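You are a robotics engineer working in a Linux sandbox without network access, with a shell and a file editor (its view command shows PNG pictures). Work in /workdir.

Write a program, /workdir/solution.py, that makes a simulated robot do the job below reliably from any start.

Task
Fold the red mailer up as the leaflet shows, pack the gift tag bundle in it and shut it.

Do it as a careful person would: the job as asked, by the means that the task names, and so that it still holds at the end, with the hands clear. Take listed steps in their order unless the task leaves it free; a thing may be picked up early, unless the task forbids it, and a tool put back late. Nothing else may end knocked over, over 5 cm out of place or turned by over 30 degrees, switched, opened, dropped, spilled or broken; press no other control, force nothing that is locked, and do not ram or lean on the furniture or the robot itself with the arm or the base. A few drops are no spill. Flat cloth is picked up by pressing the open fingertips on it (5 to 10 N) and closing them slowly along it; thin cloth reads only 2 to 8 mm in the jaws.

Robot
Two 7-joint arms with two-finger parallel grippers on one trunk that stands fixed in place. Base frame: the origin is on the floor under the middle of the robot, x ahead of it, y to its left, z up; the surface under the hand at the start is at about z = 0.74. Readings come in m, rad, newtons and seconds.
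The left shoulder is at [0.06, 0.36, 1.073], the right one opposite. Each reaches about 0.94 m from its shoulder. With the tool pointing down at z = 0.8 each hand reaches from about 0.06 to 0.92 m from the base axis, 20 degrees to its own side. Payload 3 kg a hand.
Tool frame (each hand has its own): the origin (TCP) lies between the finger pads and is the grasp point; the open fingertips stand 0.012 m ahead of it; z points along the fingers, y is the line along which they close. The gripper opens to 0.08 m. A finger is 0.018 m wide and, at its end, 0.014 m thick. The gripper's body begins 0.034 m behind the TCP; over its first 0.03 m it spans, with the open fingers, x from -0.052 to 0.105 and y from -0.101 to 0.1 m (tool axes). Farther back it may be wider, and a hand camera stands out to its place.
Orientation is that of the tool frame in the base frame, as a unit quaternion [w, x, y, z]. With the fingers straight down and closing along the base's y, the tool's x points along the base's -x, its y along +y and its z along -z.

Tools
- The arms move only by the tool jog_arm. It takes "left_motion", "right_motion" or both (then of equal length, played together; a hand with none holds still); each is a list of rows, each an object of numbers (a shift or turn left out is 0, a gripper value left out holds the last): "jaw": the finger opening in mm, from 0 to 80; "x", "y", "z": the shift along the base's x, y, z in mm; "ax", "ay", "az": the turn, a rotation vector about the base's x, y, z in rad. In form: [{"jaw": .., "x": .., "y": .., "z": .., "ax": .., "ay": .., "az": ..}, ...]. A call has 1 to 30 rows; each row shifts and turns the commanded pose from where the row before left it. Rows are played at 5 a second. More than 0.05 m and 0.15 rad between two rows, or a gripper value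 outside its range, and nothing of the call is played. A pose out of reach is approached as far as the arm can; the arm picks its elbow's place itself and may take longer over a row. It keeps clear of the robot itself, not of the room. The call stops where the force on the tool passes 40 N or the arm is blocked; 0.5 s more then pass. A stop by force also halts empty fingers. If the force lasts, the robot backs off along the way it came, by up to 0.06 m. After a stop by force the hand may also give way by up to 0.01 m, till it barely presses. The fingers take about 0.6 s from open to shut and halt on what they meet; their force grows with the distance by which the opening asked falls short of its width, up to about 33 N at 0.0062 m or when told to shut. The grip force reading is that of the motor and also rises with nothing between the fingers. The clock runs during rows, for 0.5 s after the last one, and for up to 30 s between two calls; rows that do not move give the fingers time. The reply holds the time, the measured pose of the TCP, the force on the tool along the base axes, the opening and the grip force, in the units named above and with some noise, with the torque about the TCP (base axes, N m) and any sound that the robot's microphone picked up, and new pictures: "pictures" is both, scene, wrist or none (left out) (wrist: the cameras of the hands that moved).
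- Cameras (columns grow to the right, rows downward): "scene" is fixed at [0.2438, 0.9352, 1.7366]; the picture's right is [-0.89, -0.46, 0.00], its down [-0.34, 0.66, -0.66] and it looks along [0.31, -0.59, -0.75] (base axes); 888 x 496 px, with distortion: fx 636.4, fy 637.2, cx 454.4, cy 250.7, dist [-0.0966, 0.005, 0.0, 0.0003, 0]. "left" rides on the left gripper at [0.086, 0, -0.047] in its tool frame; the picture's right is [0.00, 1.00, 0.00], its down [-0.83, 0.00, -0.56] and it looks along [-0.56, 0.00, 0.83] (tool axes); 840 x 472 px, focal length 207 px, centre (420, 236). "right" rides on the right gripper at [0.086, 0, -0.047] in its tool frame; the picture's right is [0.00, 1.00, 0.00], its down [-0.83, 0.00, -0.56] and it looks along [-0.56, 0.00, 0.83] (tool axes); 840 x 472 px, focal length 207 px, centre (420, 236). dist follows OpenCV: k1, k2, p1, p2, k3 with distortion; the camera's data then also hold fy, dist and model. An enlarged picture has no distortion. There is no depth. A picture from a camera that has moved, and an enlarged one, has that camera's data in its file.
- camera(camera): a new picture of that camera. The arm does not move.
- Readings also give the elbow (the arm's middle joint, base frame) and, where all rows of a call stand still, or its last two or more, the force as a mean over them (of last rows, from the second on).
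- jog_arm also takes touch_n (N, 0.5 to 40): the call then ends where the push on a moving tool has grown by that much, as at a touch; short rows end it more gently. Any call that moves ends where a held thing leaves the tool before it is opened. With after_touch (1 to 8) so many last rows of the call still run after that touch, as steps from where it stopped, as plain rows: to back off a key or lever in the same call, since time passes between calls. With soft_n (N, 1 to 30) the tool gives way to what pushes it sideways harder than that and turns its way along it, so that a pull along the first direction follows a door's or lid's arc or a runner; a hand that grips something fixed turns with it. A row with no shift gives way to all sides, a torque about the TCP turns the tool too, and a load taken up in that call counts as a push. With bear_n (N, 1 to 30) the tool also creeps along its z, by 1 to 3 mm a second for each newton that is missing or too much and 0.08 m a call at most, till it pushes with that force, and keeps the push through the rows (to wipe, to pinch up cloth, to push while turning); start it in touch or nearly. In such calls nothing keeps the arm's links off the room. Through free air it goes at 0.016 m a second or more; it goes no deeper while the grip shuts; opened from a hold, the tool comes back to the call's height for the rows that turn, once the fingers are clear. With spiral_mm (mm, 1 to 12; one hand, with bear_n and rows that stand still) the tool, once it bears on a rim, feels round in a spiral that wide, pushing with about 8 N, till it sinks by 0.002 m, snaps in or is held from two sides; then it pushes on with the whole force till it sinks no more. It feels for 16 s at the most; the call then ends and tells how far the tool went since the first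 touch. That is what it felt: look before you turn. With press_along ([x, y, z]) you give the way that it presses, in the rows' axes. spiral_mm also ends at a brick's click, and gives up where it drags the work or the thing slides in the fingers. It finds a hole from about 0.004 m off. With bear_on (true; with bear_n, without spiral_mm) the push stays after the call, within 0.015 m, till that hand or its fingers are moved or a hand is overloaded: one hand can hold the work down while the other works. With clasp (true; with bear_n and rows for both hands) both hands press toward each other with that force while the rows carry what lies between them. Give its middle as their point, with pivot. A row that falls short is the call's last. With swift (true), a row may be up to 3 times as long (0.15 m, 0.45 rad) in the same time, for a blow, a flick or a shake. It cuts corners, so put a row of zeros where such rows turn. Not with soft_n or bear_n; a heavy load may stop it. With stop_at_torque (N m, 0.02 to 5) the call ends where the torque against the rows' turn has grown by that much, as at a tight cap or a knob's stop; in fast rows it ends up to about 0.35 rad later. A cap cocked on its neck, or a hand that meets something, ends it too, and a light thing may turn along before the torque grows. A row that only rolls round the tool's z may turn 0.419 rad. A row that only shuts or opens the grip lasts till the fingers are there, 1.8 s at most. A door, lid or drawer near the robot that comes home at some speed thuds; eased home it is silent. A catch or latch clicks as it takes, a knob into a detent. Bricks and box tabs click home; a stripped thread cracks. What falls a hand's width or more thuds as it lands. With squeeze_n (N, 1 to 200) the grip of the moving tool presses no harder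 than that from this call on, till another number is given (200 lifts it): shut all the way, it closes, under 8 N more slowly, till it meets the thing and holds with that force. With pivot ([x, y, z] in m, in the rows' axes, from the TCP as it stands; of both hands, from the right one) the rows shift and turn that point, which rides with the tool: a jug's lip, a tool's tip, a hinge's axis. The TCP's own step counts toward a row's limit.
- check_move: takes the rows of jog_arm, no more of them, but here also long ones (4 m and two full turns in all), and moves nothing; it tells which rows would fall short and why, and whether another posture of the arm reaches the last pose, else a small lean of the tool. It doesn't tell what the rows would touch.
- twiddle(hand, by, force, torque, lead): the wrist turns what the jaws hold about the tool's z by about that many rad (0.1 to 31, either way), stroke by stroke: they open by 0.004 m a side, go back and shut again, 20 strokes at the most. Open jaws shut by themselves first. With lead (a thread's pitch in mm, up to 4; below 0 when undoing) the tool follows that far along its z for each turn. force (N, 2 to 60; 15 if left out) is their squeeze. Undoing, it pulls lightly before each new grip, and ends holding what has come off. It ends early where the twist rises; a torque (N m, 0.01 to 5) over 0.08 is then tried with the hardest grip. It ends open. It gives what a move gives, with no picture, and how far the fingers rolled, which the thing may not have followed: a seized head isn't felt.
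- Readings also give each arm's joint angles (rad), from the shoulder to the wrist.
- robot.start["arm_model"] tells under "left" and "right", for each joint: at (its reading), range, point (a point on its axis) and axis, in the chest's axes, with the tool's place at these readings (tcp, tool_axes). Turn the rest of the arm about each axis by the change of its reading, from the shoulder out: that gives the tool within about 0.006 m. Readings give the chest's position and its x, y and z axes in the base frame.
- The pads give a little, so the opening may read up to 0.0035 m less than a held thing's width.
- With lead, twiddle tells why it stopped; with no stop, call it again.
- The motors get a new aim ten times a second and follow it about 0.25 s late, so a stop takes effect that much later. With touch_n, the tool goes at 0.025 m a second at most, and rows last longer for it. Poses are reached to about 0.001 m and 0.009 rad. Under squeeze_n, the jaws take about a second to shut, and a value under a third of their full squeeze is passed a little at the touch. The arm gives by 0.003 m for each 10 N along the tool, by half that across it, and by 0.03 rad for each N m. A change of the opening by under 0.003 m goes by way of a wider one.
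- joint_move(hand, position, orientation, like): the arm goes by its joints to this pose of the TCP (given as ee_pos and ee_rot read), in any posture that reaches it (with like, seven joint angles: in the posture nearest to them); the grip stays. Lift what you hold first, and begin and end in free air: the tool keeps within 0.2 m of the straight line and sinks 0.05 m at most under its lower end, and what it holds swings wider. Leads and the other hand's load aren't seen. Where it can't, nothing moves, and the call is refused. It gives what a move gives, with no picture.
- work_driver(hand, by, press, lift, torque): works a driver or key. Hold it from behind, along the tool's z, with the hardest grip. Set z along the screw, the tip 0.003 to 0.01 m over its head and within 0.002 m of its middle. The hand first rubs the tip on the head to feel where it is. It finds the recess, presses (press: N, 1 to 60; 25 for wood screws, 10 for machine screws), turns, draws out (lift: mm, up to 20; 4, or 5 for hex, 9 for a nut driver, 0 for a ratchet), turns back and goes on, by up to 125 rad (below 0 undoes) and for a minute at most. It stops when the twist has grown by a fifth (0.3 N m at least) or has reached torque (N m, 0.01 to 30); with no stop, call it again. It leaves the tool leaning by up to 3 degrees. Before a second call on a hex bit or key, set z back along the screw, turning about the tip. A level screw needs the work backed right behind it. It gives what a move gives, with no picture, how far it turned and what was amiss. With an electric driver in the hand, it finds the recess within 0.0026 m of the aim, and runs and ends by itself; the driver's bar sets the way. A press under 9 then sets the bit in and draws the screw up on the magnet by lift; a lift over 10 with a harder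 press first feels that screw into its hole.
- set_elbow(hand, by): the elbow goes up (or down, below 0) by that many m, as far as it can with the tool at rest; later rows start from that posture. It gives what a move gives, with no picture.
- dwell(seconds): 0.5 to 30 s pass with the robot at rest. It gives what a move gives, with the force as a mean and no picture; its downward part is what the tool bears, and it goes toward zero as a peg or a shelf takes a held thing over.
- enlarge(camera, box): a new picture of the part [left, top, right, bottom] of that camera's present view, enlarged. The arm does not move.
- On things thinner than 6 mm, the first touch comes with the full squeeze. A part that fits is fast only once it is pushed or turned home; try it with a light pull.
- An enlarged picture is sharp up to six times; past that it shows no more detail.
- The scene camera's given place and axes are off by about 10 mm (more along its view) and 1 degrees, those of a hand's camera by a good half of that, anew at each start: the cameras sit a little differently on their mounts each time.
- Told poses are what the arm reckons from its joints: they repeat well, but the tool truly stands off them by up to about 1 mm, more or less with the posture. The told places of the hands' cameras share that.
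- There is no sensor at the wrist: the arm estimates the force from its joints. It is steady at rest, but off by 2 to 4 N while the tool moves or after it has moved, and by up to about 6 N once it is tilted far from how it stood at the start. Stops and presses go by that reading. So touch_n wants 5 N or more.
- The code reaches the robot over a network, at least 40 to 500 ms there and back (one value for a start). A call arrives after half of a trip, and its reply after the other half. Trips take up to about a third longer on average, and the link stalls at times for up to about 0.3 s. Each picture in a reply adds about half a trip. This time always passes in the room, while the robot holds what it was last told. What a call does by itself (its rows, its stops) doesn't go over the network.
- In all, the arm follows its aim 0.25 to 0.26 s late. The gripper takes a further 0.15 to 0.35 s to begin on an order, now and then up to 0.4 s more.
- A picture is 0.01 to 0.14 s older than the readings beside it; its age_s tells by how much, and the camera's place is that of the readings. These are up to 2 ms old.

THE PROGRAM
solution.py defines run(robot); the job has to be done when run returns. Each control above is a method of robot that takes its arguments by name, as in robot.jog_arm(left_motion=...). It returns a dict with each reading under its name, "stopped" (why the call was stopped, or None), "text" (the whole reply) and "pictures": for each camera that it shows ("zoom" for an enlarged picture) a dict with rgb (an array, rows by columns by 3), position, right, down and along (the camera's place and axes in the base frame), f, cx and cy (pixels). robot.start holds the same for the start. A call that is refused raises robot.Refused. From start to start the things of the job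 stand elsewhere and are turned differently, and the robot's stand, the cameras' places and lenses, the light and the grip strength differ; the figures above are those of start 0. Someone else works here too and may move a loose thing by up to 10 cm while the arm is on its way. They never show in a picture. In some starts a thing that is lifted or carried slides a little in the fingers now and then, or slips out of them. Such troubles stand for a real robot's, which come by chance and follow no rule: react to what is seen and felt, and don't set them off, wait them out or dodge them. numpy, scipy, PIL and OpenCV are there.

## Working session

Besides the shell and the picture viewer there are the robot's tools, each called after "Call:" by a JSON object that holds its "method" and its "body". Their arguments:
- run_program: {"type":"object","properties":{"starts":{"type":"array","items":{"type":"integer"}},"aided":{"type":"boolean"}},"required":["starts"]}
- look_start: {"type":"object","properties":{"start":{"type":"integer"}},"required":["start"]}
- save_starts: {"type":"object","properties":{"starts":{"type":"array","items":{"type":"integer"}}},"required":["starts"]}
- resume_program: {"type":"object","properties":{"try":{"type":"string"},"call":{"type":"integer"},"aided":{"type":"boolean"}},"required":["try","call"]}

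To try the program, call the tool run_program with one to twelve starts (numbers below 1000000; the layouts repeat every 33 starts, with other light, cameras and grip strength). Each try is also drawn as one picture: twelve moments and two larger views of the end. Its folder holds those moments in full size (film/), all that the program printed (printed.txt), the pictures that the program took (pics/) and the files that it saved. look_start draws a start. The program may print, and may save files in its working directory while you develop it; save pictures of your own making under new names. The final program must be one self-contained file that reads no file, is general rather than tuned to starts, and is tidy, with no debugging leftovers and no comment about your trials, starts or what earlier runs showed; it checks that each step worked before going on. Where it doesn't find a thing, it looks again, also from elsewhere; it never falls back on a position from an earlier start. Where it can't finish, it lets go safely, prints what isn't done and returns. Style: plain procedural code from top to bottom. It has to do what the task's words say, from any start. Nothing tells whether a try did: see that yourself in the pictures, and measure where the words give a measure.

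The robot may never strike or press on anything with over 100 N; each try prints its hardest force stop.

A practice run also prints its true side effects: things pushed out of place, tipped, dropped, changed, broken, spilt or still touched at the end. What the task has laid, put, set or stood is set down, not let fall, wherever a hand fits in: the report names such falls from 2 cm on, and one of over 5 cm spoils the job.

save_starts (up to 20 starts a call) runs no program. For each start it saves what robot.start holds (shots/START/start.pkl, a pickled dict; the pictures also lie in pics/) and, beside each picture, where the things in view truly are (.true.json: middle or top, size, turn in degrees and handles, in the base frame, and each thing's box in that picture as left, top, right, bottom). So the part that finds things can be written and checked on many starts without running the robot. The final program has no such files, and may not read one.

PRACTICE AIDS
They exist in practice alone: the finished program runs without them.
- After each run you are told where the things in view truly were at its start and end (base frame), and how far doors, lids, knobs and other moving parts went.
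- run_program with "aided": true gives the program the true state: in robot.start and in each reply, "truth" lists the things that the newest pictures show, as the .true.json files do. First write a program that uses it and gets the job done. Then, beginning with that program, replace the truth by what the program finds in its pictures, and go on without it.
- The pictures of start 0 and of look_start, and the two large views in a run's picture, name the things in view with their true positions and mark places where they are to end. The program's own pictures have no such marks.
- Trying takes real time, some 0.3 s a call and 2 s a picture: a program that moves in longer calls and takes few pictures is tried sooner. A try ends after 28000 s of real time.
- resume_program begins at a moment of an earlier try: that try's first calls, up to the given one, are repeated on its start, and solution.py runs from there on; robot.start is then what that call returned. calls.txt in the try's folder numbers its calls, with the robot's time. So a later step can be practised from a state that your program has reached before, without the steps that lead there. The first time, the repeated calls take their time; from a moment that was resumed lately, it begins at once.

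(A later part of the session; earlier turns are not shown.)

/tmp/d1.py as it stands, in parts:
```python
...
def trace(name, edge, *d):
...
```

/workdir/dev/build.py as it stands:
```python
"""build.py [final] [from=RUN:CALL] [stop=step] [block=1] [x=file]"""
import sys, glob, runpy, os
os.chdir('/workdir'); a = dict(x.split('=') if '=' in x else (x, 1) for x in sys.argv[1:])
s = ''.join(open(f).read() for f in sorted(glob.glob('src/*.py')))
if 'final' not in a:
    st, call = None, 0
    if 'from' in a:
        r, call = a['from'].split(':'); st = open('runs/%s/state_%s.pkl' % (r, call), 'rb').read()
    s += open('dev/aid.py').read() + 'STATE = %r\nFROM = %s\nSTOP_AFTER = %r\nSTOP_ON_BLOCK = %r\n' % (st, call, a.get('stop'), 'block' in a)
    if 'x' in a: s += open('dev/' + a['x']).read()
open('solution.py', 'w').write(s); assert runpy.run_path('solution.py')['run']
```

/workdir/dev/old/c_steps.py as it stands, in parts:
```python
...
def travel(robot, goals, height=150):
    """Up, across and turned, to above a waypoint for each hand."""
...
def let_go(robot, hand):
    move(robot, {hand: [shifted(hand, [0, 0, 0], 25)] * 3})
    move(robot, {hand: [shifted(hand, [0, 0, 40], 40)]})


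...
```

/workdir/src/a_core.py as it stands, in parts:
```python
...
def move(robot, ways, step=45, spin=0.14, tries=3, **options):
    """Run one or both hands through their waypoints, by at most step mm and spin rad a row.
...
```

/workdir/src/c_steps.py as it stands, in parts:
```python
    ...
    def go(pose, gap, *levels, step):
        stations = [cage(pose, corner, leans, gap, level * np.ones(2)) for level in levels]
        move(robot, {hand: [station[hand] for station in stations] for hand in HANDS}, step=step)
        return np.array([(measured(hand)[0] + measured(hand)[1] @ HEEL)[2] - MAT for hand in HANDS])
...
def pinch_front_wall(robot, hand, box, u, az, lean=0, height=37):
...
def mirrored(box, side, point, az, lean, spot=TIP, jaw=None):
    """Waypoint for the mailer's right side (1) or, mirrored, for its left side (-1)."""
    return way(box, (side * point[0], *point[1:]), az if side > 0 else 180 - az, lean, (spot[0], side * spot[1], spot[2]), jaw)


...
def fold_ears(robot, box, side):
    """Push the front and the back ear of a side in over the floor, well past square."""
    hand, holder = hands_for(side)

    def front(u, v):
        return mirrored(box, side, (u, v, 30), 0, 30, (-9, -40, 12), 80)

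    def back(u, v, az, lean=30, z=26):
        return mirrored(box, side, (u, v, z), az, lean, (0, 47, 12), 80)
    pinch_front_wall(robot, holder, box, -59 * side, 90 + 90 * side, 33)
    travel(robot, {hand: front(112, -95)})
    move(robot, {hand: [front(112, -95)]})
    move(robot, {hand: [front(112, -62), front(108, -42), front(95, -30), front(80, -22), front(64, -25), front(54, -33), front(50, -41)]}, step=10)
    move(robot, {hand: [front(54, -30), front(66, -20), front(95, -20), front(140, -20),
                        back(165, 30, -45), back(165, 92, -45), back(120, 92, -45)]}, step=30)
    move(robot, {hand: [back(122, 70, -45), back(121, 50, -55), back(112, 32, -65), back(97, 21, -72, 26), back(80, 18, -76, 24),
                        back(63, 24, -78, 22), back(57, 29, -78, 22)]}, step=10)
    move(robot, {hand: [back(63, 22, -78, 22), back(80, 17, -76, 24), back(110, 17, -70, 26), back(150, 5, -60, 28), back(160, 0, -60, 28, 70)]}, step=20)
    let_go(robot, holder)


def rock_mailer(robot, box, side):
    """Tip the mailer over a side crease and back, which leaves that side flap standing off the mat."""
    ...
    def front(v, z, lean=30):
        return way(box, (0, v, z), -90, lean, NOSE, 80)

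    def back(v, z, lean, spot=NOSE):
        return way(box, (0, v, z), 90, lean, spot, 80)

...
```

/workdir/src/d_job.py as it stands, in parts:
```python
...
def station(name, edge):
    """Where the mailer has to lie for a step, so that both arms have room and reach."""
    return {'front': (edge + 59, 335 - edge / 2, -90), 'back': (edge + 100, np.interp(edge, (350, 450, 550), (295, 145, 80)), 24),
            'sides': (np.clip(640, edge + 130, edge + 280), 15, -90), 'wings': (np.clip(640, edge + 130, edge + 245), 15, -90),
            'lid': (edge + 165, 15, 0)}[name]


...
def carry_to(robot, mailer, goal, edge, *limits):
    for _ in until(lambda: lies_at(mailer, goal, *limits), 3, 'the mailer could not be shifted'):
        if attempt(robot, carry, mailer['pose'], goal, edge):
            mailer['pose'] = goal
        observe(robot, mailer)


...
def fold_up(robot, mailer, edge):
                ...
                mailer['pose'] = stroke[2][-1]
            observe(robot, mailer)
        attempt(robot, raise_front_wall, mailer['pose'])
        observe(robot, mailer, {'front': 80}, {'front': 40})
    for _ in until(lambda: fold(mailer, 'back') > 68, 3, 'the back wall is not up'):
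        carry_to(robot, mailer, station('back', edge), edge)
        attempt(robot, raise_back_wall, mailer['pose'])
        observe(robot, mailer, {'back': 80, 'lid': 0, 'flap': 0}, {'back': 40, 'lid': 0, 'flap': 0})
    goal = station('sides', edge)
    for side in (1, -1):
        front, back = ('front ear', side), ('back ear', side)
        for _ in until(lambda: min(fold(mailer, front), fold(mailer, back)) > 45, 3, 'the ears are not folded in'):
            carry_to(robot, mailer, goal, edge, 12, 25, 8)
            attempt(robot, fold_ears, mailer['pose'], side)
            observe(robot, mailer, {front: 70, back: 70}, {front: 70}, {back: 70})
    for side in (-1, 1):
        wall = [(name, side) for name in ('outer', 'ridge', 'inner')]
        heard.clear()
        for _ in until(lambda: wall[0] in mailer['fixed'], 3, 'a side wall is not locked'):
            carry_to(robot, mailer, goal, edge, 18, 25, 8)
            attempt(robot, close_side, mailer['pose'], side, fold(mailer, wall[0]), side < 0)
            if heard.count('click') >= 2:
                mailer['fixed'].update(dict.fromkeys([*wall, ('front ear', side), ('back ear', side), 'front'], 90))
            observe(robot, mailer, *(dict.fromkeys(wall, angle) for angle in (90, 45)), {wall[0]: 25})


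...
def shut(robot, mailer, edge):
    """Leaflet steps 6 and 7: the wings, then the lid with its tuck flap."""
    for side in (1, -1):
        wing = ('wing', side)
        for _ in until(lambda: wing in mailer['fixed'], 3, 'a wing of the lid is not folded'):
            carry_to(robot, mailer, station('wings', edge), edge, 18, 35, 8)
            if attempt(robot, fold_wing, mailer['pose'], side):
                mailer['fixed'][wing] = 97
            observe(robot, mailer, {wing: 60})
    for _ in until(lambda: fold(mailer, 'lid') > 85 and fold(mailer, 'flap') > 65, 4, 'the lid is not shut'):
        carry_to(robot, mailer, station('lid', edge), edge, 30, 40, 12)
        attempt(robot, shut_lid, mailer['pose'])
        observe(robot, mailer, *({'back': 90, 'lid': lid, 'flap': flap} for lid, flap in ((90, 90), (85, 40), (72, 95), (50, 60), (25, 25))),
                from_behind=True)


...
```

```bash
cd /workdir && python - <<'E'
p='src/c_steps.py'; s=open(p).read()
old=s[s.index("    def back(u, v, az, lean=30, z=26):"):s.index("    let_go(robot, holder)\n\n\ndef rock_mailer")]
new='''    def back(u, v, az, lean=22, z=26):
        return mirrored(box, side, (u, v, z), az, lean, (0, 47, 12), 80)
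    pinch_front_wall(robot, holder, box, -59 * side, 90 + 90 * side, 33)
    travel(robot, {hand: front(112, -95)})
    move(robot, {hand: [front(112, -95)]})
    move(robot, {hand: [front(112, -62), front(108, -42), front(95, -30), front(80, -22), front(64, -25), front(54, -33), front(50, -41)]}, step=10)
    move(robot, {hand: [front(54, -30), front(66, -20), front(95, -20), front(140, -20),
                        back(165, 30, -40, 24), back(165, 92, -45, 28), back(120, 92, -45, 28)]}, step=30)
    move(robot, {hand: [back(122, 70, -45, 26), back(121, 50, -55), back(112, 32, -65), back(97, 21, -72), back(80, 18, -76),
                        back(63, 24, -78), back(57, 29, -78)]}, step=10)
    move(robot, {hand: [back(63, 22, -78), back(80, 17, -76), back(110, 15, -70), back(150, 5, -60), back(160, 0, -60, z=70)]}, step=20)
'''
s=s.replace(old,new); open(p,'w').write(s)
E
cat > /tmp/d2.py <<'E'
import sys; sys.path.insert(0,'/tmp'); from d1 import *
for x in (590,605,620):
  for y,yaw in ((15,-90),(-10,-84),(40,-96),(-10,-96),(40,-84)):
    for s in (1,-1):
        trace('fold_ears',347,(x,y,yaw),s)
E
python /tmp/d2.py
```

```text
fold_ears 347 ((590, 15, -90), 1) True j6min 0.03 r call 9 arms=42(wrist/wrist) table=25(l cam/table) joint=0.46(r j4) reach=0()
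fold_ears 347 ((590, 15, -90), -1) True j6min 0.02 l call 9 arms=50(body/block) table=25(r cam/table) joint=0.43(l j4) reach=0()
fold_ears 347 ((590, -10, -84), 1) True j6min 0.06 r call 8 arms=42(wrist/wrist) table=25(l cam/table) joint=0.48(r j4) reach=0()
fold_ears 347 ((590, -10, -84), -1) True j6min -0.04 l call 9 arms=50(body/block) table=25(r cam/table) joint=0.4(l j4) reach=0()
fold_ears 347 ((590, 40, -96), 1) True j6min -0.03 r call 9 arms=50(block/body) table=25(l cam/table) joint=0.46(r j4) reach=0()
fold_ears 347 ((590, 40, -96), -1) True j6min 0.04 l call 8 arms=50(body/block) table=25(l f+/leaflet) joint=0.46(l j4) reach=0()
fold_ears 347 ((590, -10, -96), 1) True j6min -0.03 r call 9 arms=47(wrist/wrist) table=25(l cam/table) joint=0.39(r j4) reach=0()
fold_ears 347 ((590, -10, -96), -1) True j6min 0.07 l call 8 arms=50(body/block) table=25(l f+/leaflet) joint=0.49(l j4) reach=0()
fold_ears 347 ((590, 40, -84), 1) True j6min 0.09 r call 9 arms=39(wrist/wrist) table=25(l cam/table) joint=0.54(r j4) reach=0()
fold_ears 347 ((590, 40, -84), -1) True j6min -0.05 l call 9 arms=50(body/block) table=25(r cam/table) joint=0.36(l j4) reach=0()
fold_ears 347 ((605, 15, -90), 1) True j6min 0.06 r call 9 arms=46(wrist/wrist) table=25(l cam/table) joint=0.5(r j4) reach=0()
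fold_ears 347 ((605, 15, -90), -1) True j6min 0.05 l call 9 arms=50(body/block) table=25(r cam/table) joint=0.47(l j4) reach=0()
fold_ears 347 ((605, -10, -84), 1) True j6min 0.09 r call 8 arms=46(wrist/wrist) table=12(r f-/leaflet) joint=0.53(r j4) reach=0()
fold_ears 347 ((605, -10, -84), -1) True j6min 0.0 l call 9 arms=50(body/block) table=25(r cam/table) joint=0.44(l j4) reach=0()
fold_ears 347 ((605, 40, -96), 1) True j6min 0.01 r call 9 arms=50(block/body) table=25(l cam/table) joint=0.5(r j4) reach=0()
fold_ears 347 ((605, 40, -96), -1) True j6min 0.06 l call 9 arms=50(body/block) table=12(l f+/leaflet) joint=0.51(l j4) reach=0()
fold_ears 347 ((605, -10, -96), 1) True j6min 0.0 r call 9 arms=50(block/body) table=25(l cam/table) joint=0.43(r j4) reach=0()
fold_ears 347 ((605, -10, -96), -1) True j6min 0.09 l call 9 arms=50(body/block) table=12(l f+/leaflet) joint=0.53(l j4) reach=0()
fold_ears 347 ((605, 40, -84), 1) True j6min 0.11 r call 9 arms=44(wrist/wrist) table=12(r f-/leaflet) joint=0.58(r j4) reach=0()
fold_ears 347 ((605, 40, -84), -1) True j6min -0.01 l call 9 arms=50(body/block) table=25(r cam/table) joint=0.4(l j4) reach=0()
fold_ears 347 ((620, 15, -90), 1) True j6min 0.09 r call 9 arms=50(block/body) table=19(r f-/leaflet) joint=0.54(r j4) reach=0()
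fold_ears 347 ((620, 15, -90), -1) True j6min 0.07 l call 9 arms=50(body/block) table=19(l f+/leaflet) joint=0.51(l j4) reach=0()
fold_ears 347 ((620, -10, -84), 1) True j6min 0.11 r call 9 arms=50(block/body) table=0(r f-/leaflet) joint=0.57(r j4) reach=0()
fold_ears 347 ((620, -10, -84), -1) True j6min 0.03 l call 9 arms=50(body/block) table=25(r cam/table) joint=0.48(l j4) reach=0()
fold_ears 347 ((620, 40, -96), 1) True j6min 0.04 r call 9 arms=50(block/body) table=25(l cam/table) joint=0.54(r j4) reach=0()
fold_ears 347 ((620, 40, -96), -1) True j6min 0.09 l call 8 arms=50(body/block) table=0(l f+/leaflet) joint=0.55(l j4) reach=0()
fold_ears 347 ((620, -10, -96), 1) True j6min 0.03 r call 9 arms=50(block/body) table=25(l cam/table) joint=0.47(r j4) reach=0()
fold_ears 347 ((620, -10, -96), -1) True j6min 0.12 l call 8 arms=50(body/block) table=0(l f+/leaflet) joint=0.57(l j4) reach=0()
fold_ears 347 ((620, 40, -84), 1) True j6min 0.14 r call 9 arms=48(wrist/wrist) table=0(r f-/leaflet) joint=0.62(r j4) reach=0()
fold_ears 347 ((620, 40, -84), -1) True j6min 0.02 l call 9 arms=50(body/block) table=25(r cam/table) joint=0.44(l j4) reach=0()
```

```bash
cd /workdir && python - <<'E'
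p='src/d_job.py'; s=open(p).read()
s=s.replace("""'sides': (np.clip(640, edge + 130, edge + 280), 15, -90), 'wings': (np.clip(640, edge + 130, edge + 245), 15, -90),
            'lid': (edge + 165, 15, 0)}[name]""","""'sides': (np.clip(640, edge + 130, edge + 252), 15, -90), 'lid': (edge + 165, 15, 0)}[name]""")
s=s.replace("station('wings', edge)","station('sides', edge)")
s=s.replace("carry_to(robot, mailer, goal, edge, 12, 25, 8)","carry_to(robot, mailer, goal, edge, 18, 25, 8)")
open(p,'w').write(s)
E
cat > /tmp/d4.py <<'E'
import sys; sys.path.insert(0,'dev'); import dry2
dry2.go(25,347,(560,60,-20),(600,-150,20))
dry2.go(32,547,(700,60,100),(800,-150,20))
E
python /tmp/d4.py 2>&1 | cut -c1-200 | head -90; python dev/build.py
```

```text
---- 25 347 [560  60 -20] [ 600 -150   20]
   stroke (-1, 1) (0, 0) [406. 162. -90.] 17
!! raise_front_wall:9: table=0(r cam/stand)
!! raise_front_wall:10: table=0(r cam/stand)
!! raise_front_wall:11: arms=16(block/body)
!! raise_front_wall:12: arms=17(block/body)
!! press:6<raise_back_wall:10: table=1(r cam/table)
!! raise_back_wall:12: table=6(l body/table)
!! raise_back_wall:13: table=6(l body/table)
!! raise_back_wall:14: joint=0.09(l j4)
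!! raise_back_wall:17: arms=15(block/block) table=6(r cam/table)
!! travel:3<park:5: joint=0.02(l j4)
!! roll_side_wall:12<close_side:9: arms=17(body/block)
!! roll_side_wall:12<close_side:9: arms=15(body/block)
!! roll_side_wall:14<close_side:9: arms=9(body/block)
!! roll_side_wall:14<close_side:9: arms=9(body/block)
!! roll_side_wall:14<close_side:9: arms=10(body/block)
!! roll_side_wall:14<close_side:9: arms=11(body/block)
!! roll_side_wall:14<close_side:9: arms=16(body/block)
!! roll_side_wall:12<close_side:9: arms=17(block/body)
!! roll_side_wall:12<close_side:9: arms=15(block/body)
!! roll_side_wall:14<close_side:9: arms=9(block/body)
!! roll_side_wall:14<close_side:9: arms=9(block/body)
!! roll_side_wall:14<close_side:9: arms=10(block/body)
!! roll_side_wall:14<close_side:9: arms=11(block/body)
!! roll_side_wall:14<close_side:9: arms=16(block/body)
The mailer is folded, packed and shut.
t=644 calls 281
---- 32 547 [700  60 100] [ 800 -150   20]
   stroke (1, -1) (0, 24) [657.  62. 185.] 11
   stroke (-1, -1) (24, 0) [657.  62. 249.] 7
   stroke (-1, 1) (0, 0) [606.  62. 270.] 5
!! raise_front_wall:11: arms=16(block/body)
!! press:6<raise_back_wall:10: table=1(r cam/table)
!! raise_back_wall:12: table=6(l body/table)
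!! raise_back_wall:13: table=6(l body/table)
!! raise_back_wall:17: arms=15(block/block) table=6(r cam/table)
!! roll_side_wall:12<close_side:9: arms=17(body/block)
!! roll_side_wall:12<close_side:9: arms=15(body/block)
!! roll_side_wall:14<close_side:9: arms=9(body/block)
!! roll_side_wall:14<close_side:9: arms=9(body/block)
!! roll_side_wall:14<close_side:9: arms=9(body/block)
!! roll_side_wall:14<close_side:9: arms=11(body/block)
!! roll_side_wall:14<close_side:9: arms=16(body/block)
!! roll_side_wall:12<close_side:9: arms=16(block/body)
!! roll_side_wall:12<close_side:9: arms=15(block/body)
!! roll_side_wall:14<close_side:9: arms=9(block/body)
!! roll_side_wall:14<close_side:9: arms=9(block/body)
!! roll_side_wall:14<close_side:9: arms=9(block/body)
!! roll_side_wall:14<close_side:9: arms=11(block/body)
!! roll_side_wall:14<close_side:9: arms=16(block/body)
The mailer is folded, packed and shut.
t=696 calls 315
```

Call:
{"method": "run_program", "body": {"starts": [8,32,18,11,25,4,26,5], "aided": true}}

```text
start 8: the program ran to its end; ended at 340 s after 159 calls; force stops 6, the hardest at 47 N; side effects: none; picture: runs/058_start8/film.png
truly, at the start (base frame, m): red mailer middle [0.62, -0.023, 0.741], turned -125.0 degrees; gift tag bundle middle [0.721, -0.182, 0.753], turned 35.0 degrees; red mailer inside top [0.623, -0.025, 0.742], turned -125.0 degrees; red mailer left front ear middle [0.617, 0.109, 0.741], turned to -0.0 degrees (shut 90.0, open 0.0); red mailer left inner wall middle [0.714, 0.113, 0.741], turned to -0.0 degrees (shut 90.0, open 0.0); red mailer left wall top middle [0.698, 0.091, 0.741], turned to -0.0 degrees (shut 90.0, open 0.0); red mailer left outer wall middle [0.683, 0.069, 0.741], turned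 to -0.0 degrees (shut 90.0, open 0.0); red mailer front wall middle [0.555, 0.022, 0.741], turned to -0.0 degrees (shut 90.0, open 0.0); red mailer left back ear middle [0.744, 0.021, 0.741], turned to 0.0 degrees (shut 90.0, open 0.0); reindeer hind leg middle [0.702, -0.653, 0.754], turned -90.0 degrees; reindeer foreleg middle [0.702, -0.711, 0.754], turned -90.0 degrees; reindeer foreleg middle [0.702, -0.597, 0.754], turned -90.0 degrees; ribbed rest middle [0.702, -0.625, 0.746], turned 0.0 degrees; red mailer back wall middle [0.684, -0.067, 0.741], turned to -0.0 degrees (shut 90.0, open 0.0); reindeer hind leg middle [0.702, -0.539, 0.754], turned -90.0 degrees
truly, at the end (base frame, m): red mailer middle [0.615, 0.095, 0.741], turned 34.0 degrees; gift tag bundle middle [0.554, -0.27, 0.751], turned 0.0 degrees; red mailer inside top [0.613, 0.098, 0.742], turned 34.0 degrees; reindeer hind leg middle [0.702, -0.539, 0.754], turned -90.0 degrees; red mailer right lid wing middle [0.639, 0.232, 0.814], turned to 0.1 degrees (shut 90.0, open 0.0); red mailer tuck flap middle [0.556, 0.183, 0.886], turned to -10.1 degrees (shut 90.0, open 0.0); lamp post middle [0.617, 0.805, 0.778], turned -90.0 degrees; brush tree middle [0.712, 0.785, 0.78], turned -90.0 degrees; reindeer foreleg middle [0.702, -0.597, 0.754], turned -90.0 degrees; red mailer lid middle [0.559, 0.179, 0.812], turned to 67.5 degrees (shut 90.0, open 0.0); brush tree middle [0.797, 0.775, 0.78], turned -90.0 degrees; red mailer right back ear middle [0.662, 0.217, 0.75], turned to 0.2 degrees (shut 90.0, open 0.0); red mailer left front ear middle [0.565, -0.018, 0.763], turned to -24.7 degrees (shut 90.0, open 0.0); ribbed rest middle [0.702, -0.625, 0.746], turned 0.0 degrees; reindeer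 hind leg middle [0.702, -0.653, 0.754], turned -90.0 degrees
truly, parts that move: red mailer left front ear turns from 90 (shut) to 0 (open) degrees: -0 at the start, -52.9 to -0 on the way, -24.7 at the end; red mailer left inner wall turns from 90 (shut) to 0 (open) degrees: -0 at the start, -0.1 to -0 on the way, -0.1 at the end; red mailer left wall top turns from 90 (shut) to 0 (open) degrees: -0 at the start, -0 to 0.2 on the way, -0 at the end; red mailer left outer wall turns from 90 (shut) to 0 (open) degrees: -0 at the start, -0 to 0.5 on the way, 0.2 at the end; red mailer front wall turns from 90 (shut) to 0 (open) degrees: -0 at the start, -0.2 to 155.8 on the way, 81.6 at the end; red mailer left back ear turns from 90 (shut) to 0 (open) degrees: 0 at the start, 0 to 0.4 on the way, 0.3 at the end; red mailer back wall turns from 90 (shut) to 0 (open) degrees: -0 at the start, -0.1 to 46.7 on the way, 21.8 at the end; red mailer right front ear turns from 90 (shut) to 0 (open) degrees: -0 at the start, -52.9 to 0.3 on the way, -24.7 at the end
Not done: folding, packing, shutting (the back wall is not up).

start 32: the program ran to its end; ended at 1162 s after 467 calls; force stops 6, the hardest at 46 N; side effects: none; picture: runs/058_start32/film.png
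truly, at the start (base frame, m): red mailer middle [0.707, 0.117, 0.741], turned 25.0 degrees; gift tag bundle middle [0.839, -0.082, 0.751], turned 45.0 degrees; red mailer inside top [0.706, 0.121, 0.742], turned 25.0 degrees; red mailer left lid wing middle [0.554, 0.22, 0.741], turned to 0.0 degrees (shut 90.0, open 0.0); red mailer tuck flap middle [0.61, 0.326, 0.741], turned to -0.0 degrees (shut 90.0, open 0.0); red mailer left back ear middle [0.578, 0.142, 0.741], turned to 0.0 degrees (shut 90.0, open 0.0); red mailer lid middle [0.642, 0.258, 0.741], turned to -0.0 degrees (shut 90.0, open 0.0); red mailer back wall middle [0.674, 0.188, 0.741], turned to -0.0 degrees (shut 90.0, open 0.0); red mailer left front ear middle [0.643, 0.002, 0.741], turned to -0.0 degrees (shut 90.0, open 0.0); red mailer left inner wall middle [0.558, 0.047, 0.741], turned to -0.0 degrees (shut 90.0, open 0.0); red mailer left wall top middle [0.582, 0.059, 0.741], turned to -0.0 degrees (shut 90.0, open 0.0); red mailer left outer wall middle [0.607, 0.07, 0.741], turned to -0.0 degrees (shut 90.0, open 0.0); red mailer right lid wing middle [0.728, 0.301, 0.741], turned to 0.0 degrees (shut 90.0, open 0.0); reindeer hind leg middle [0.752, -0.49, 0.754], turned -90.0 degrees
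truly, at the end (base frame, m): red mailer middle [0.733, -0.021, 0.741], turned 10.0 degrees; gift tag bundle middle [0.734, -0.017, 0.753], turned 93.0 degrees; red mailer inside top [0.733, -0.017, 0.742], turned 10.0 degrees; reindeer hind leg middle [0.752, -0.49, 0.754], turned -90.0 degrees; red mailer tuck flap middle [0.732, -0.014, 0.899], turned to 56.8 degrees (shut 90.0, open 0.0); reindeer foreleg middle [0.752, -0.547, 0.754], turned -90.0 degrees; red mailer left lid wing middle [0.642, -0.01, 0.84], turned to 54.6 degrees (shut 90.0, open 0.0); red mailer left front ear middle [0.656, -0.065, 0.764], turned to 89.5 degrees (shut 90.0, open 0.0); red mailer left wall top middle [0.651, -0.035, 0.791], turned to 96.9 degrees (shut 90.0, open 0.0); red mailer front wall middle [0.742, -0.073, 0.766], turned to 91.5 degrees (shut 90.0, open 0.0); red mailer left outer wall middle [0.649, -0.036, 0.766], turned to 89.5 degrees (shut 90.0, open 0.0); red mailer left inner wall middle [0.653, -0.035, 0.766], turned to 83.4 degrees (shut 90.0, open 0.0); ribbed rest middle [0.752, -0.575, 0.746], turned 0.0 degrees; reindeer hind leg middle [0.752, -0.604, 0.754], turned -90.0 degrees; red mailer lid middle [0.726, 0.019, 0.842], turned to 16.1 degrees (shut 90.0, open 0.0); red mailer left back ear middle [0.646, -0.005, 0.765], turned to 89.5 degrees (shut 90.0, open 0.0)
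truly, parts that move: red mailer left lid wing turns from 90 (shut) to 0 (open) degrees: 0 at the start, 0 to 132.4 on the way, 54.6 at the end; red mailer tuck flap turns from 90 (shut) to 0 (open) degrees: -0 at the start, -0.8 to 57.5 on the way, 56.8 at the end; red mailer left back ear turns from 90 (shut) to 0 (open) degrees: 0 at the start, -23.2 to 144 on the way, 89.5 at the end; red mailer lid turns from 90 (shut) to 0 (open) degrees: -0 at the start, -33.8 to 34.9 on the way, 16.1 at the end; red mailer back wall turns from 90 (shut) to 0 (open) degrees: -0 at the start, -0.1 to 150.6 on the way, 88.8 at the end; red mailer left front ear turns from 90 (shut) to 0 (open) degrees: -0 at the start, -54.4 to 158.9 on the way, 89.5 at the end; red mailer left inner wall turns from 90 (shut) to 0 (open) degrees: -0 at the start, -1.3 to 121.6 on the way, 83.4 at the end; red mailer left wall top turns from 90 (shut) to 0 (open) degrees: -0 at the start, -1.5 to 98.3 on the way, 96.9 at the end
Not done: shutting (the lid is not shut).

start 18: the program ran to its end; ended at 414 s after 187 calls; force stops 6, the hardest at 50 N; side effects: none; picture: runs/058_start18/film.png
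truly, at the start (base frame, m): red mailer middle [0.67, 0.179, 0.741], turned -34.0 degrees; gift tag bundle middle [0.847, -0.064, 0.751], turned -34.0 degrees; red mailer inside top [0.672, 0.183, 0.742], turned -34.0 degrees; red mailer left back ear middle [0.625, 0.303, 0.741], turned to 0.0 degrees (shut 90.0, open 0.0); red mailer left lid wing middle [0.68, 0.364, 0.741], turned to 0.0 degrees (shut 90.0, open 0.0); red mailer left inner wall middle [0.533, 0.272, 0.741], turned to 0.0 degrees (shut 90.0, open 0.0); red mailer left wall top middle [0.556, 0.257, 0.741], turned to 0.0 degrees (shut 90.0, open 0.0); red mailer left outer wall middle [0.578, 0.242, 0.741], turned to -0.0 degrees (shut 90.0, open 0.0); red mailer back wall middle [0.714, 0.244, 0.741], turned to -0.0 degrees (shut 90.0, open 0.0); red mailer lid middle [0.758, 0.308, 0.741], turned to -0.0 degrees (shut 90.0, open 0.0); red mailer left front ear middle [0.538, 0.176, 0.741], turned to -0.0 degrees (shut 90.0, open 0.0); red mailer tuck flap middle [0.8, 0.369, 0.741], turned to -0.0 degrees (shut 90.0, open 0.0); red mailer right front ear middle [0.715, 0.056, 0.741], turned to -0.0 degrees (shut 90.0, open 0.0); red mailer front wall middle [0.626, 0.115, 0.741], turned to 0.0 degrees (shut 90.0, open 0.0); red mailer right lid wing middle [0.838, 0.256, 0.741], turned to 0.0 degrees (shut 90.0, open 0.0); red mailer right back ear middle [0.801, 0.183, 0.741], turned to 0.0 degrees (shut 90.0, open 0.0)
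truly, at the end (base frame, m): red mailer middle [0.616, 0.085, 0.741], turned 26.0 degrees; gift tag bundle middle [0.555, -0.245, 0.751], turned -1.0 degrees; red mailer inside top [0.614, 0.088, 0.742], turned 26.0 degrees; reindeer hind leg middle [0.702, -0.49, 0.754], turned -90.0 degrees; reindeer foreleg middle [0.702, -0.547, 0.754], turned -90.0 degrees; red mailer tuck flap middle [0.569, 0.181, 0.887], turned to -10.0 degrees (shut 90.0, open 0.0); red mailer right lid wing middle [0.657, 0.218, 0.815], turned to 0.1 degrees (shut 90.0, open 0.0); ribbed rest middle [0.702, -0.575, 0.746], turned 0.0 degrees; reindeer hind leg middle [0.702, -0.604, 0.754], turned -90.0 degrees; red mailer lid middle [0.571, 0.176, 0.813], turned to 65.2 degrees (shut 90.0, open 0.0); red mailer left front ear middle [0.553, -0.022, 0.763], turned to -31.9 degrees (shut 90.0, open 0.0); brush tree middle [0.712, 0.835, 0.78], turned -90.0 degrees; lamp post middle [0.617, 0.855, 0.778], turned -90.0 degrees; red mailer right back ear middle [0.679, 0.199, 0.75], turned to 0.1 degrees (shut 90.0, open 0.0); reindeer foreleg middle [0.702, -0.661, 0.754], turned -90.0 degrees; brush tree middle [0.797, 0.825, 0.78], turned -90.0 degrees
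truly, parts that move: red mailer left back ear turns from 90 (shut) to 0 (open) degrees: 0 at the start, 0 to 0.5 on the way, 0.2 at the end; red mailer left lid wing turns from 90 (shut) to 0 (open) degrees: 0 at the start, 0 to 0.2 on the way, 0.2 at the end; red mailer left inner wall turns from 90 (shut) to 0 (open) degrees: 0 at the start, -0.2 to 0 on the way, -0.2 at the end; red mailer left wall top turns from 90 (shut) to 0 (open) degrees: 0 at the start, -0.1 to 0.3 on the way, -0.1 at the end; red mailer left outer wall turns from 90 (shut) to 0 (open) degrees: -0 at the start, -0 to 0.3 on the way, 0.2 at the end; red mailer back wall turns from 90 (shut) to 0 (open) degrees: -0 at the start, -0.2 to 45.8 on the way, 23 at the end; red mailer lid turns from 90 (shut) to 0 (open) degrees: -0 at the start, -0 to 117.1 on the way, 65.2 at the end; red mailer left front ear turns from 90 (shut) to 0 (open) degrees: -0 at the start, -71.9 to -0 on the way, -31.9 at the end
Not done: folding, packing, shutting (the back wall is not up).

start 11: the program ran to its end; ended at 785 s after 375 calls; force stops 4, the hardest at 40 N; side effects: none; picture: runs/058_start11/film.png
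truly, at the start (base frame, m): red mailer middle [0.525, -0.088, 0.741], turned -20.0 degrees; gift tag bundle middle [0.628, -0.337, 0.751], turned -155.0 degrees; red mailer inside top [0.526, -0.084, 0.742], turned -20.0 degrees; red mailer left back ear middle [0.451, 0.021, 0.741], turned to 0.0 degrees (shut 90.0, open 0.0); red mailer left lid wing middle [0.489, 0.093, 0.741], turned to 0.0 degrees (shut 90.0, open 0.0); red mailer back wall middle [0.552, -0.014, 0.741], turned to -0.0 degrees (shut 90.0, open 0.0); red mailer lid middle [0.579, 0.058, 0.741], turned to -0.0 degrees (shut 90.0, open 0.0); red mailer left outer wall middle [0.42, -0.049, 0.741], turned to -0.0 degrees (shut 90.0, open 0.0); red mailer left wall top middle [0.395, -0.04, 0.741], turned to -0.0 degrees (shut 90.0, open 0.0); red mailer left inner wall middle [0.37, -0.031, 0.741], turned to -0.0 degrees (shut 90.0, open 0.0); red mailer tuck flap middle [0.605, 0.128, 0.741], turned to -0.0 degrees (shut 90.0, open 0.0); red mailer left front ear middle [0.398, -0.123, 0.741], turned to -0.0 degrees (shut 90.0, open 0.0); red mailer right lid wing middle [0.669, 0.027, 0.741], turned to 0.0 degrees (shut 90.0, open 0.0); red mailer right back ear middle [0.651, -0.053, 0.741], turned to 0.0 degrees (shut 90.0, open 0.0); red mailer right front ear middle [0.598, -0.197, 0.741], turned to -0.0 degrees (shut 90.0, open 0.0); red mailer front wall middle [0.497, -0.161, 0.741], turned to 0.0 degrees (shut 90.0, open 0.0)
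truly, at the end (base frame, m): red mailer middle [0.652, 0.016, 0.741], turned -91.0 degrees; gift tag bundle middle [0.642, 0.012, 0.753], turned 174.0 degrees; red mailer inside top [0.656, 0.016, 0.742], turned -91.0 degrees; brush tree middle [0.612, 0.685, 0.78], turned -90.0 degrees; brush tree middle [0.697, 0.675, 0.78], turned -90.0 degrees; lamp post middle [0.517, 0.705, 0.778], turned -90.0 degrees; red mailer right lid wing middle [0.695, -0.06, 0.847], turned to 96.7 degrees (shut 90.0, open 0.0); red mailer right wall top middle [0.65, -0.068, 0.791], turned to 88.3 degrees (shut 90.0, open 0.0); red mailer right outer wall middle [0.65, -0.07, 0.766], turned to 89.4 degrees (shut 90.0, open 0.0); red mailer right front ear middle [0.62, -0.068, 0.764], turned to 89.5 degrees (shut 90.0, open 0.0); red mailer right inner wall middle [0.65, -0.065, 0.767], turned to 90.9 degrees (shut 90.0, open 0.0); red mailer right back ear middle [0.683, -0.069, 0.766], turned to 89.4 degrees (shut 90.0, open 0.0); red mailer tuck flap middle [0.72, 0.014, 0.917], turned to 1.0 degrees (shut 90.0, open 0.0); little snowman middle [0.497, 0.795, 0.77], turned -90.0 degrees; red mailer lid middle [0.714, 0.015, 0.843], turned to -0.4 degrees (shut 90.0, open 0.0); reindeer hind leg middle [0.602, -0.639, 0.754], turned -90.0 degrees
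truly, parts that move: red mailer left back ear turns from 90 (shut) to 0 (open) degrees: 0 at the start, -28.8 to 150.9 on the way, 89.4 at the end; red mailer left lid wing turns from 90 (shut) to 0 (open) degrees: 0 at the start, 0 to 172 on the way, 102.5 at the end; red mailer back wall turns from 90 (shut) to 0 (open) degrees: -0 at the start, -0.2 to 153.3 on the way, 85.2 at the end; red mailer lid turns from 90 (shut) to 0 (open) degrees: -0 at the start, -35.3 to 8.3 on the way, -0.4 at the end; red mailer left outer wall turns from 90 (shut) to 0 (open) degrees: -0 at the start, -0 to 90.5 on the way, 89.4 at the end; red mailer left wall top turns from 90 (shut) to 0 (open) degrees: -0 at the start, -0.1 to 90.6 on the way, 89.5 at the end; red mailer left inner wall turns from 90 (shut) to 0 (open) degrees: -0 at the start, -0 to 107.5 on the way, 89.6 at the end; red mailer tuck flap turns from 90 (shut) to 0 (open) degrees: -0 at the start, -0.8 to 1.5 on the way, 1 at the end
Not done: shutting (a wing of the lid is not folded).

start 25: the program ran to its end; ended at 128 s after 82 calls; force stops 0; side effects: none; picture: runs/058_start25/film.png
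truly, at the start (base frame, m): red mailer middle [0.552, 0.117, 0.741], turned 114.0 degrees; gift tag bundle middle [0.713, -0.109, 0.751], turned 83.0 degrees; red mailer inside top [0.549, 0.115, 0.742], turned 114.0 degrees; red mailer right front ear middle [0.579, 0.246, 0.741], turned to -0.0 degrees (shut 90.0, open 0.0); red mailer right wall top middle [0.495, 0.243, 0.741], turned to 0.0 degrees (shut 90.0, open 0.0); red mailer right inner wall middle [0.484, 0.267, 0.741], turned to 0.0 degrees (shut 90.0, open 0.0); red mailer left lid wing middle [0.448, -0.036, 0.741], turned to 0.0 degrees (shut 90.0, open 0.0); red mailer right outer wall middle [0.507, 0.218, 0.741], turned to -0.0 degrees (shut 90.0, open 0.0); red mailer left back ear middle [0.526, -0.012, 0.741], turned to 0.0 degrees (shut 90.0, open 0.0); red mailer left inner wall middle [0.621, -0.034, 0.741], turned to 0.0 degrees (shut 90.0, open 0.0); red mailer front wall middle [0.624, 0.149, 0.741], turned to 0.0 degrees (shut 90.0, open 0.0); red mailer right back ear middle [0.438, 0.182, 0.741], turned to 0.0 degrees (shut 90.0, open 0.0); red mailer left wall top middle [0.61, -0.009, 0.741], turned to 0.0 degrees (shut 90.0, open 0.0); red mailer left outer wall middle [0.598, 0.016, 0.741], turned to -0.0 degrees (shut 90.0, open 0.0); red mailer lid middle [0.41, 0.052, 0.741], turned to -0.0 degrees (shut 90.0, open 0.0); red mailer back wall middle [0.481, 0.084, 0.741], turned to -0.0 degrees (shut 90.0, open 0.0)
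truly, at the end (base frame, m): red mailer middle [0.414, 0.162, 0.741], turned -91.0 degrees; gift tag bundle middle [0.409, -0.245, 0.75], turned -6.0 degrees; red mailer inside top [0.418, 0.162, 0.742], turned -91.0 degrees; red mailer left front ear middle [0.34, 0.271, 0.741], turned to 1.3 degrees (shut 90.0, open 0.0); red mailer left wall top middle [0.417, 0.301, 0.741], turned to 0.0 degrees (shut 90.0, open 0.0); red mailer left inner wall middle [0.418, 0.328, 0.741], turned to 0.0 degrees (shut 90.0, open 0.0); red mailer left outer wall middle [0.417, 0.273, 0.741], turned to 0.3 degrees (shut 90.0, open 0.0); red mailer front wall middle [0.336, 0.164, 0.741], turned to -0.3 degrees (shut 90.0, open 0.0); red mailer left back ear middle [0.493, 0.267, 0.741], turned to 0.2 degrees (shut 90.0, open 0.0); red mailer right back ear middle [0.488, 0.054, 0.741], turned to 0.8 degrees (shut 90.0, open 0.0); red mailer right inner wall middle [0.41, -0.003, 0.741], turned to 0.0 degrees (shut 90.0, open 0.0); red mailer right wall top middle [0.411, 0.024, 0.741], turned to 0.0 degrees (shut 90.0, open 0.0); red mailer right outer wall middle [0.411, 0.052, 0.741], turned to 0.2 degrees (shut 90.0, open 0.0); red mailer right lid wing middle [0.57, 0.063, 0.741], turned to 0.0 degrees (shut 90.0, open 0.0); red mailer back wall middle [0.493, 0.161, 0.741], turned to -0.1 degrees (shut 90.0, open 0.0); red mailer right front ear middle [0.335, 0.058, 0.741], turned to 0.0 degrees (shut 90.0, open 0.0)
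truly, parts that move: red mailer right front ear turns from 90 (shut) to 0 (open) degrees: -0 at the start, -0 to -0 on the way, 0 at the end; red mailer right wall top turns from 90 (shut) to 0 (open) degrees: 0 at the start, 0 to 0.1 on the way, 0 at the end; red mailer right inner wall turns from 90 (shut) to 0 (open) degrees: 0 at the start, 0 to 0 on the way, 0 at the end; red mailer left lid wing turns from 90 (shut) to 0 (open) degrees: 0 at the start, 0 to 0 on the way, 0 at the end; red mailer right outer wall turns from 90 (shut) to 0 (open) degrees: -0 at the start, -0 to 0.4 on the way, 0.2 at the end; red mailer left back ear turns from 90 (shut) to 0 (open) degrees: 0 at the start, 0 to 0.2 on the way, 0.2 at the end; red mailer left inner wall turns from 90 (shut) to 0 (open) degrees: 0 at the start, 0 to 0.1 on the way, 0 at the end; red mailer front wall turns from 90 (shut) to 0 (open) degrees: 0 at the start, -0.3 to 0.1 on the way, -0.3 at the end
Not done: folding, packing, shutting (an arm was blocked).

start 4: the program ran to its end; ended at 844 s after 373 calls; force stops 1, the hardest at 42 N; side effects: none; picture: runs/058_start4/film.png
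truly, at the start (base frame, m): red mailer middle [0.604, 0.182, 0.741], turned -116.0 degrees; gift tag bundle middle [0.683, -0.028, 0.752], turned -109.0 degrees; red mailer inside top [0.608, 0.18, 0.742], turned -116.0 degrees; red mailer right inner wall middle [0.532, 0.034, 0.741], turned to 0.0 degrees (shut 90.0, open 0.0); red mailer left front ear middle [0.582, 0.312, 0.741], turned to -0.0 degrees (shut 90.0, open 0.0); red mailer right back ear middle [0.626, 0.053, 0.741], turned to 0.0 degrees (shut 90.0, open 0.0); red mailer right wall top middle [0.543, 0.058, 0.741], turned to 0.0 degrees (shut 90.0, open 0.0); red mailer right lid wing middle [0.704, 0.026, 0.741], turned to -0.0 degrees (shut 90.0, open 0.0); red mailer left outer wall middle [0.653, 0.282, 0.741], turned to -0.0 degrees (shut 90.0, open 0.0); red mailer left wall top middle [0.665, 0.306, 0.741], turned to 0.0 degrees (shut 90.0, open 0.0); red mailer front wall middle [0.534, 0.217, 0.741], turned to -0.0 degrees (shut 90.0, open 0.0); red mailer left inner wall middle [0.677, 0.33, 0.741], turned to 0.0 degrees (shut 90.0, open 0.0); red mailer right outer wall middle [0.555, 0.082, 0.741], turned to 0.0 degrees (shut 90.0, open 0.0); red mailer left back ear middle [0.72, 0.244, 0.741], turned to 0.0 degrees (shut 90.0, open 0.0); reindeer hind leg middle [0.602, -0.439, 0.754], turned -90.0 degrees; red mailer back wall middle [0.675, 0.147, 0.741], turned to -0.0 degrees (shut 90.0, open 0.0)
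truly, at the end (base frame, m): red mailer middle [0.561, 0.013, 0.741], turned 0.0 degrees; gift tag bundle middle [0.563, 0.004, 0.753], turned -92.0 degrees; red mailer inside top [0.561, 0.017, 0.742], turned 0.0 degrees; reindeer hind leg middle [0.602, -0.439, 0.754], turned -90.0 degrees; reindeer foreleg middle [0.602, -0.497, 0.754], turned -90.0 degrees; ribbed rest middle [0.602, -0.525, 0.746], turned 0.0 degrees; reindeer hind leg middle [0.602, -0.553, 0.754], turned -90.0 degrees; red mailer front wall middle [0.562, -0.04, 0.766], turned to 91.2 degrees (shut 90.0, open 0.0); red mailer tuck flap middle [0.562, -0.038, 0.765], turned to 85.2 degrees (shut 90.0, open 0.0); red mailer right front ear middle [0.645, -0.017, 0.764], turned to 89.5 degrees (shut 90.0, open 0.0); red mailer right wall top middle [0.645, 0.013, 0.791], turned to 88.6 degrees (shut 90.0, open 0.0); red mailer lid middle [0.561, 0.015, 0.789], turned to 94.0 degrees (shut 90.0, open 0.0); red mailer right lid wing middle [0.636, 0.014, 0.771], turned to 97.6 degrees (shut 90.0, open 0.0); red mailer right inner wall middle [0.642, 0.013, 0.767], turned to 90.6 degrees (shut 90.0, open 0.0); red mailer right outer wall middle [0.647, 0.013, 0.766], turned to 89.4 degrees (shut 90.0, open 0.0); red mailer left front ear middle [0.478, -0.018, 0.764], turned to 89.5 degrees (shut 90.0, open 0.0)
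truly, parts that move: red mailer right inner wall turns from 90 (shut) to 0 (open) degrees: 0 at the start, 0 to 107.3 on the way, 90.6 at the end; red mailer left front ear turns from 90 (shut) to 0 (open) degrees: -0 at the start, -72 to 157.4 on the way, 89.5 at the end; red mailer right back ear turns from 90 (shut) to 0 (open) degrees: 0 at the start, -12.3 to 145.3 on the way, 89.4 at the end; red mailer right wall top turns from 90 (shut) to 0 (open) degrees: 0 at the start, 0 to 95.8 on the way, 88.6 at the end; red mailer right lid wing turns from 90 (shut) to 0 (open) degrees: -0 at the start, -0 to 172 on the way, 97.6 at the end; red mailer left outer wall turns from 90 (shut) to 0 (open) degrees: -0 at the start, -0 to 90.5 on the way, 89.4 at the end; red mailer left wall top turns from 90 (shut) to 0 (open) degrees: 0 at the start, 0 to 90.8 on the way, 88.2 at the end; red mailer front wall turns from 90 (shut) to 0 (open) degrees: -0 at the start, -0 to 161.3 on the way, 91.2 at the end
The mailer is folded, packed and shut.

start 26: the program ran to its end; ended at 900 s after 425 calls; force stops 5, the hardest at 51 N; side effects: none; picture: runs/058_start26/film.png
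truly, at the start (base frame, m): red mailer middle [0.586, 0.178, 0.741], turned 9.0 degrees; gift tag bundle middle [0.67, -0.147, 0.751], turned -121.0 degrees; red mailer inside top [0.585, 0.182, 0.742], turned 9.0 degrees; red mailer tuck flap middle [0.552, 0.406, 0.741], turned to -0.0 degrees (shut 90.0, open 0.0); red mailer left front ear middle [0.492, 0.086, 0.741], turned to -0.0 degrees (shut 90.0, open 0.0); red mailer lid middle [0.563, 0.332, 0.741], turned to -0.0 degrees (shut 90.0, open 0.0); red mailer left lid wing middle [0.468, 0.32, 0.741], turned to 0.0 degrees (shut 90.0, open 0.0); red mailer back wall middle [0.574, 0.256, 0.741], turned to -0.0 degrees (shut 90.0, open 0.0); red mailer front wall middle [0.598, 0.101, 0.741], turned to 0.0 degrees (shut 90.0, open 0.0); red mailer right lid wing middle [0.657, 0.348, 0.741], turned to 0.0 degrees (shut 90.0, open 0.0); red mailer left back ear middle [0.469, 0.238, 0.741], turned to 0.0 degrees (shut 90.0, open 0.0); red mailer left wall top middle [0.449, 0.157, 0.741], turned to 0.0 degrees (shut 90.0, open 0.0); red mailer left inner wall middle [0.423, 0.153, 0.741], turned to 0.0 degrees (shut 90.0, open 0.0); red mailer left outer wall middle [0.476, 0.161, 0.741], turned to -0.0 degrees (shut 90.0, open 0.0); red mailer right back ear middle [0.68, 0.27, 0.741], turned to 0.0 degrees (shut 90.0, open 0.0); red mailer right front ear middle [0.703, 0.118, 0.741], turned to -0.0 degrees (shut 90.0, open 0.0)
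truly, at the end (base frame, m): red mailer middle [0.521, -0.045, 0.741], turned 1.0 degrees; gift tag bundle middle [0.522, -0.054, 0.753], turned -92.0 degrees; red mailer inside top [0.521, -0.041, 0.742], turned 1.0 degrees; reindeer hind leg middle [0.552, -0.489, 0.754], turned -90.0 degrees; red mailer tuck flap middle [0.52, -0.01, 0.916], turned to 0.4 degrees (shut 90.0, open 0.0); red mailer front wall middle [0.522, -0.098, 0.766], turned to 91.5 degrees (shut 90.0, open 0.0); red mailer right lid wing middle [0.608, -0.014, 0.843], turned to 55.6 degrees (shut 90.0, open 0.0); red mailer right front ear middle [0.605, -0.074, 0.764], turned to 89.5 degrees (shut 90.0, open 0.0); red mailer right wall top middle [0.605, -0.044, 0.791], turned to 97.2 degrees (shut 90.0, open 0.0); ribbed rest middle [0.552, -0.575, 0.746], turned 0.0 degrees; red mailer right outer wall middle [0.607, -0.044, 0.766], turned to 89.5 degrees (shut 90.0, open 0.0); red mailer right inner wall middle [0.602, -0.044, 0.766], turned to 82.4 degrees (shut 90.0, open 0.0); red mailer lid middle [0.52, 0.0, 0.843], turned to 6.2 degrees (shut 90.0, open 0.0); brush tree middle [0.647, 0.825, 0.78], turned -90.0 degrees; red mailer left lid wing middle [0.439, -0.02, 0.843], turned to 77.0 degrees (shut 90.0, open 0.0); red mailer right back ear middle [0.604, -0.014, 0.764], turned to 89.5 degrees (shut 90.0, open 0.0)
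truly, parts that move: red mailer tuck flap turns from 90 (shut) to 0 (open) degrees: -0 at the start, -1 to 1.1 on the way, 0.4 at the end; red mailer left front ear turns from 90 (shut) to 0 (open) degrees: -0 at the start, -71.5 to 160.2 on the way, 89.5 at the end; red mailer lid turns from 90 (shut) to 0 (open) degrees: -0 at the start, -28.2 to 47.7 on the way, 6.2 at the end; red mailer left lid wing turns from 90 (shut) to 0 (open) degrees: 0 at the start, 0 to 139.5 on the way, 77 at the end; red mailer back wall turns from 90 (shut) to 0 (open) degrees: -0 at the start, -0.1 to 149.7 on the way, 91.5 at the end; red mailer front wall turns from 90 (shut) to 0 (open) degrees: 0 at the start, 0 to 161.2 on the way, 91.5 at the end; red mailer right lid wing turns from 90 (shut) to 0 (open) degrees: 0 at the start, -0.2 to 131.1 on the way, 55.6 at the end; red mailer left back ear turns from 90 (shut) to 0 (open) degrees: 0 at the start, -20.6 to 148.4 on the way, 89.5 at the end
Not done: shutting (the lid is not shut).

start 5: the program ran to its end; ended at 1065 s after 486 calls; force stops 7, the hardest at 49 N; side effects: none; picture: runs/058_start5/film.png
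truly, at the start (base frame, m): red mailer middle [0.66, 0.12, 0.741], turned -70.0 degrees; gift tag bundle middle [0.729, -0.083, 0.752], turned 65.0 degrees; red mailer inside top [0.664, 0.122, 0.742], turned -70.0 degrees; red mailer left front ear middle [0.551, 0.194, 0.741], turned to 0.0 degrees (shut 90.0, open 0.0); red mailer left inner wall middle [0.604, 0.276, 0.741], turned to -0.0 degrees (shut 90.0, open 0.0); red mailer left wall top middle [0.613, 0.25, 0.741], turned to -0.0 degrees (shut 90.0, open 0.0); red mailer left outer wall middle [0.622, 0.225, 0.741], turned to 0.0 degrees (shut 90.0, open 0.0); red mailer front wall middle [0.587, 0.094, 0.741], turned to 0.0 degrees (shut 90.0, open 0.0); red mailer left back ear middle [0.696, 0.247, 0.741], turned to 0.0 degrees (shut 90.0, open 0.0); reindeer hind leg middle [0.652, -0.44, 0.754], turned -90.0 degrees; red mailer right inner wall middle [0.716, -0.035, 0.741], turned to -0.0 degrees (shut 90.0, open 0.0); red mailer right front ear middle [0.624, -0.006, 0.741], turned to 0.0 degrees (shut 90.0, open 0.0); red mailer back wall middle [0.734, 0.147, 0.741], turned to -0.0 degrees (shut 90.0, open 0.0); red mailer right wall top middle [0.707, -0.01, 0.741], turned to -0.0 degrees (shut 90.0, open 0.0); reindeer foreleg middle [0.652, -0.497, 0.754], turned -90.0 degrees; red mailer right outer wall middle [0.698, 0.016, 0.741], turned to 0.0 degrees (shut 90.0, open 0.0)
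truly, at the end (base frame, m): red mailer middle [0.613, -0.021, 0.741], turned 1.0 degrees; gift tag bundle middle [0.612, -0.028, 0.753], turned 93.0 degrees; red mailer inside top [0.613, -0.017, 0.742], turned 1.0 degrees; reindeer hind leg middle [0.652, -0.44, 0.754], turned -90.0 degrees; reindeer foreleg middle [0.652, -0.497, 0.754], turned -90.0 degrees; ribbed rest middle [0.652, -0.525, 0.746], turned 0.0 degrees; reindeer hind leg middle [0.652, -0.554, 0.754], turned -90.0 degrees; red mailer tuck flap middle [0.613, 0.012, 0.916], turned to 0.5 degrees (shut 90.0, open 0.0); red mailer front wall middle [0.615, -0.074, 0.766], turned to 91.5 degrees (shut 90.0, open 0.0); red mailer right front ear middle [0.698, -0.049, 0.764], turned to 89.5 degrees (shut 90.0, open 0.0); red mailer left lid wing middle [0.537, 0.003, 0.842], turned to 96.5 degrees (shut 90.0, open 0.0); reindeer foreleg middle [0.652, -0.611, 0.754], turned -90.0 degrees; red mailer right lid wing middle [0.701, 0.01, 0.843], turned to 54.8 degrees (shut 90.0, open 0.0); red mailer left front ear middle [0.531, -0.053, 0.764], turned to 89.5 degrees (shut 90.0, open 0.0); red mailer right wall top middle [0.697, -0.019, 0.791], turned to 97.1 degrees (shut 90.0, open 0.0); red mailer lid middle [0.612, 0.023, 0.843], turned to 6.9 degrees (shut 90.0, open 0.0)
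truly, parts that move: red mailer left front ear turns from 90 (shut) to 0 (open) degrees: 0 at the start, -67.4 to 160.8 on the way, 89.5 at the end; red mailer left inner wall turns from 90 (shut) to 0 (open) degrees: -0 at the start, -0 to 104.2 on the way, 92.4 at the end; red mailer left wall top turns from 90 (shut) to 0 (open) degrees: -0 at the start, -0.3 to 89.1 on the way, 86.8 at the end; red mailer left outer wall turns from 90 (shut) to 0 (open) degrees: 0 at the start, 0 to 90.4 on the way, 89.5 at the end; red mailer front wall turns from 90 (shut) to 0 (open) degrees: 0 at the start, -0.1 to 160.1 on the way, 91.5 at the end; red mailer left back ear turns from 90 (shut) to 0 (open) degrees: 0 at the start, -26 to 147.5 on the way, 89.5 at the end; red mailer right inner wall turns from 90 (shut) to 0 (open) degrees: -0 at the start, -0 to 108.3 on the way, 82 at the end; red mailer right front ear turns from 90 (shut) to 0 (open) degrees: 0 at the start, -67.4 to 161.9 on the way, 89.5 at the end
Not done: shutting (the lid is not shut).
```

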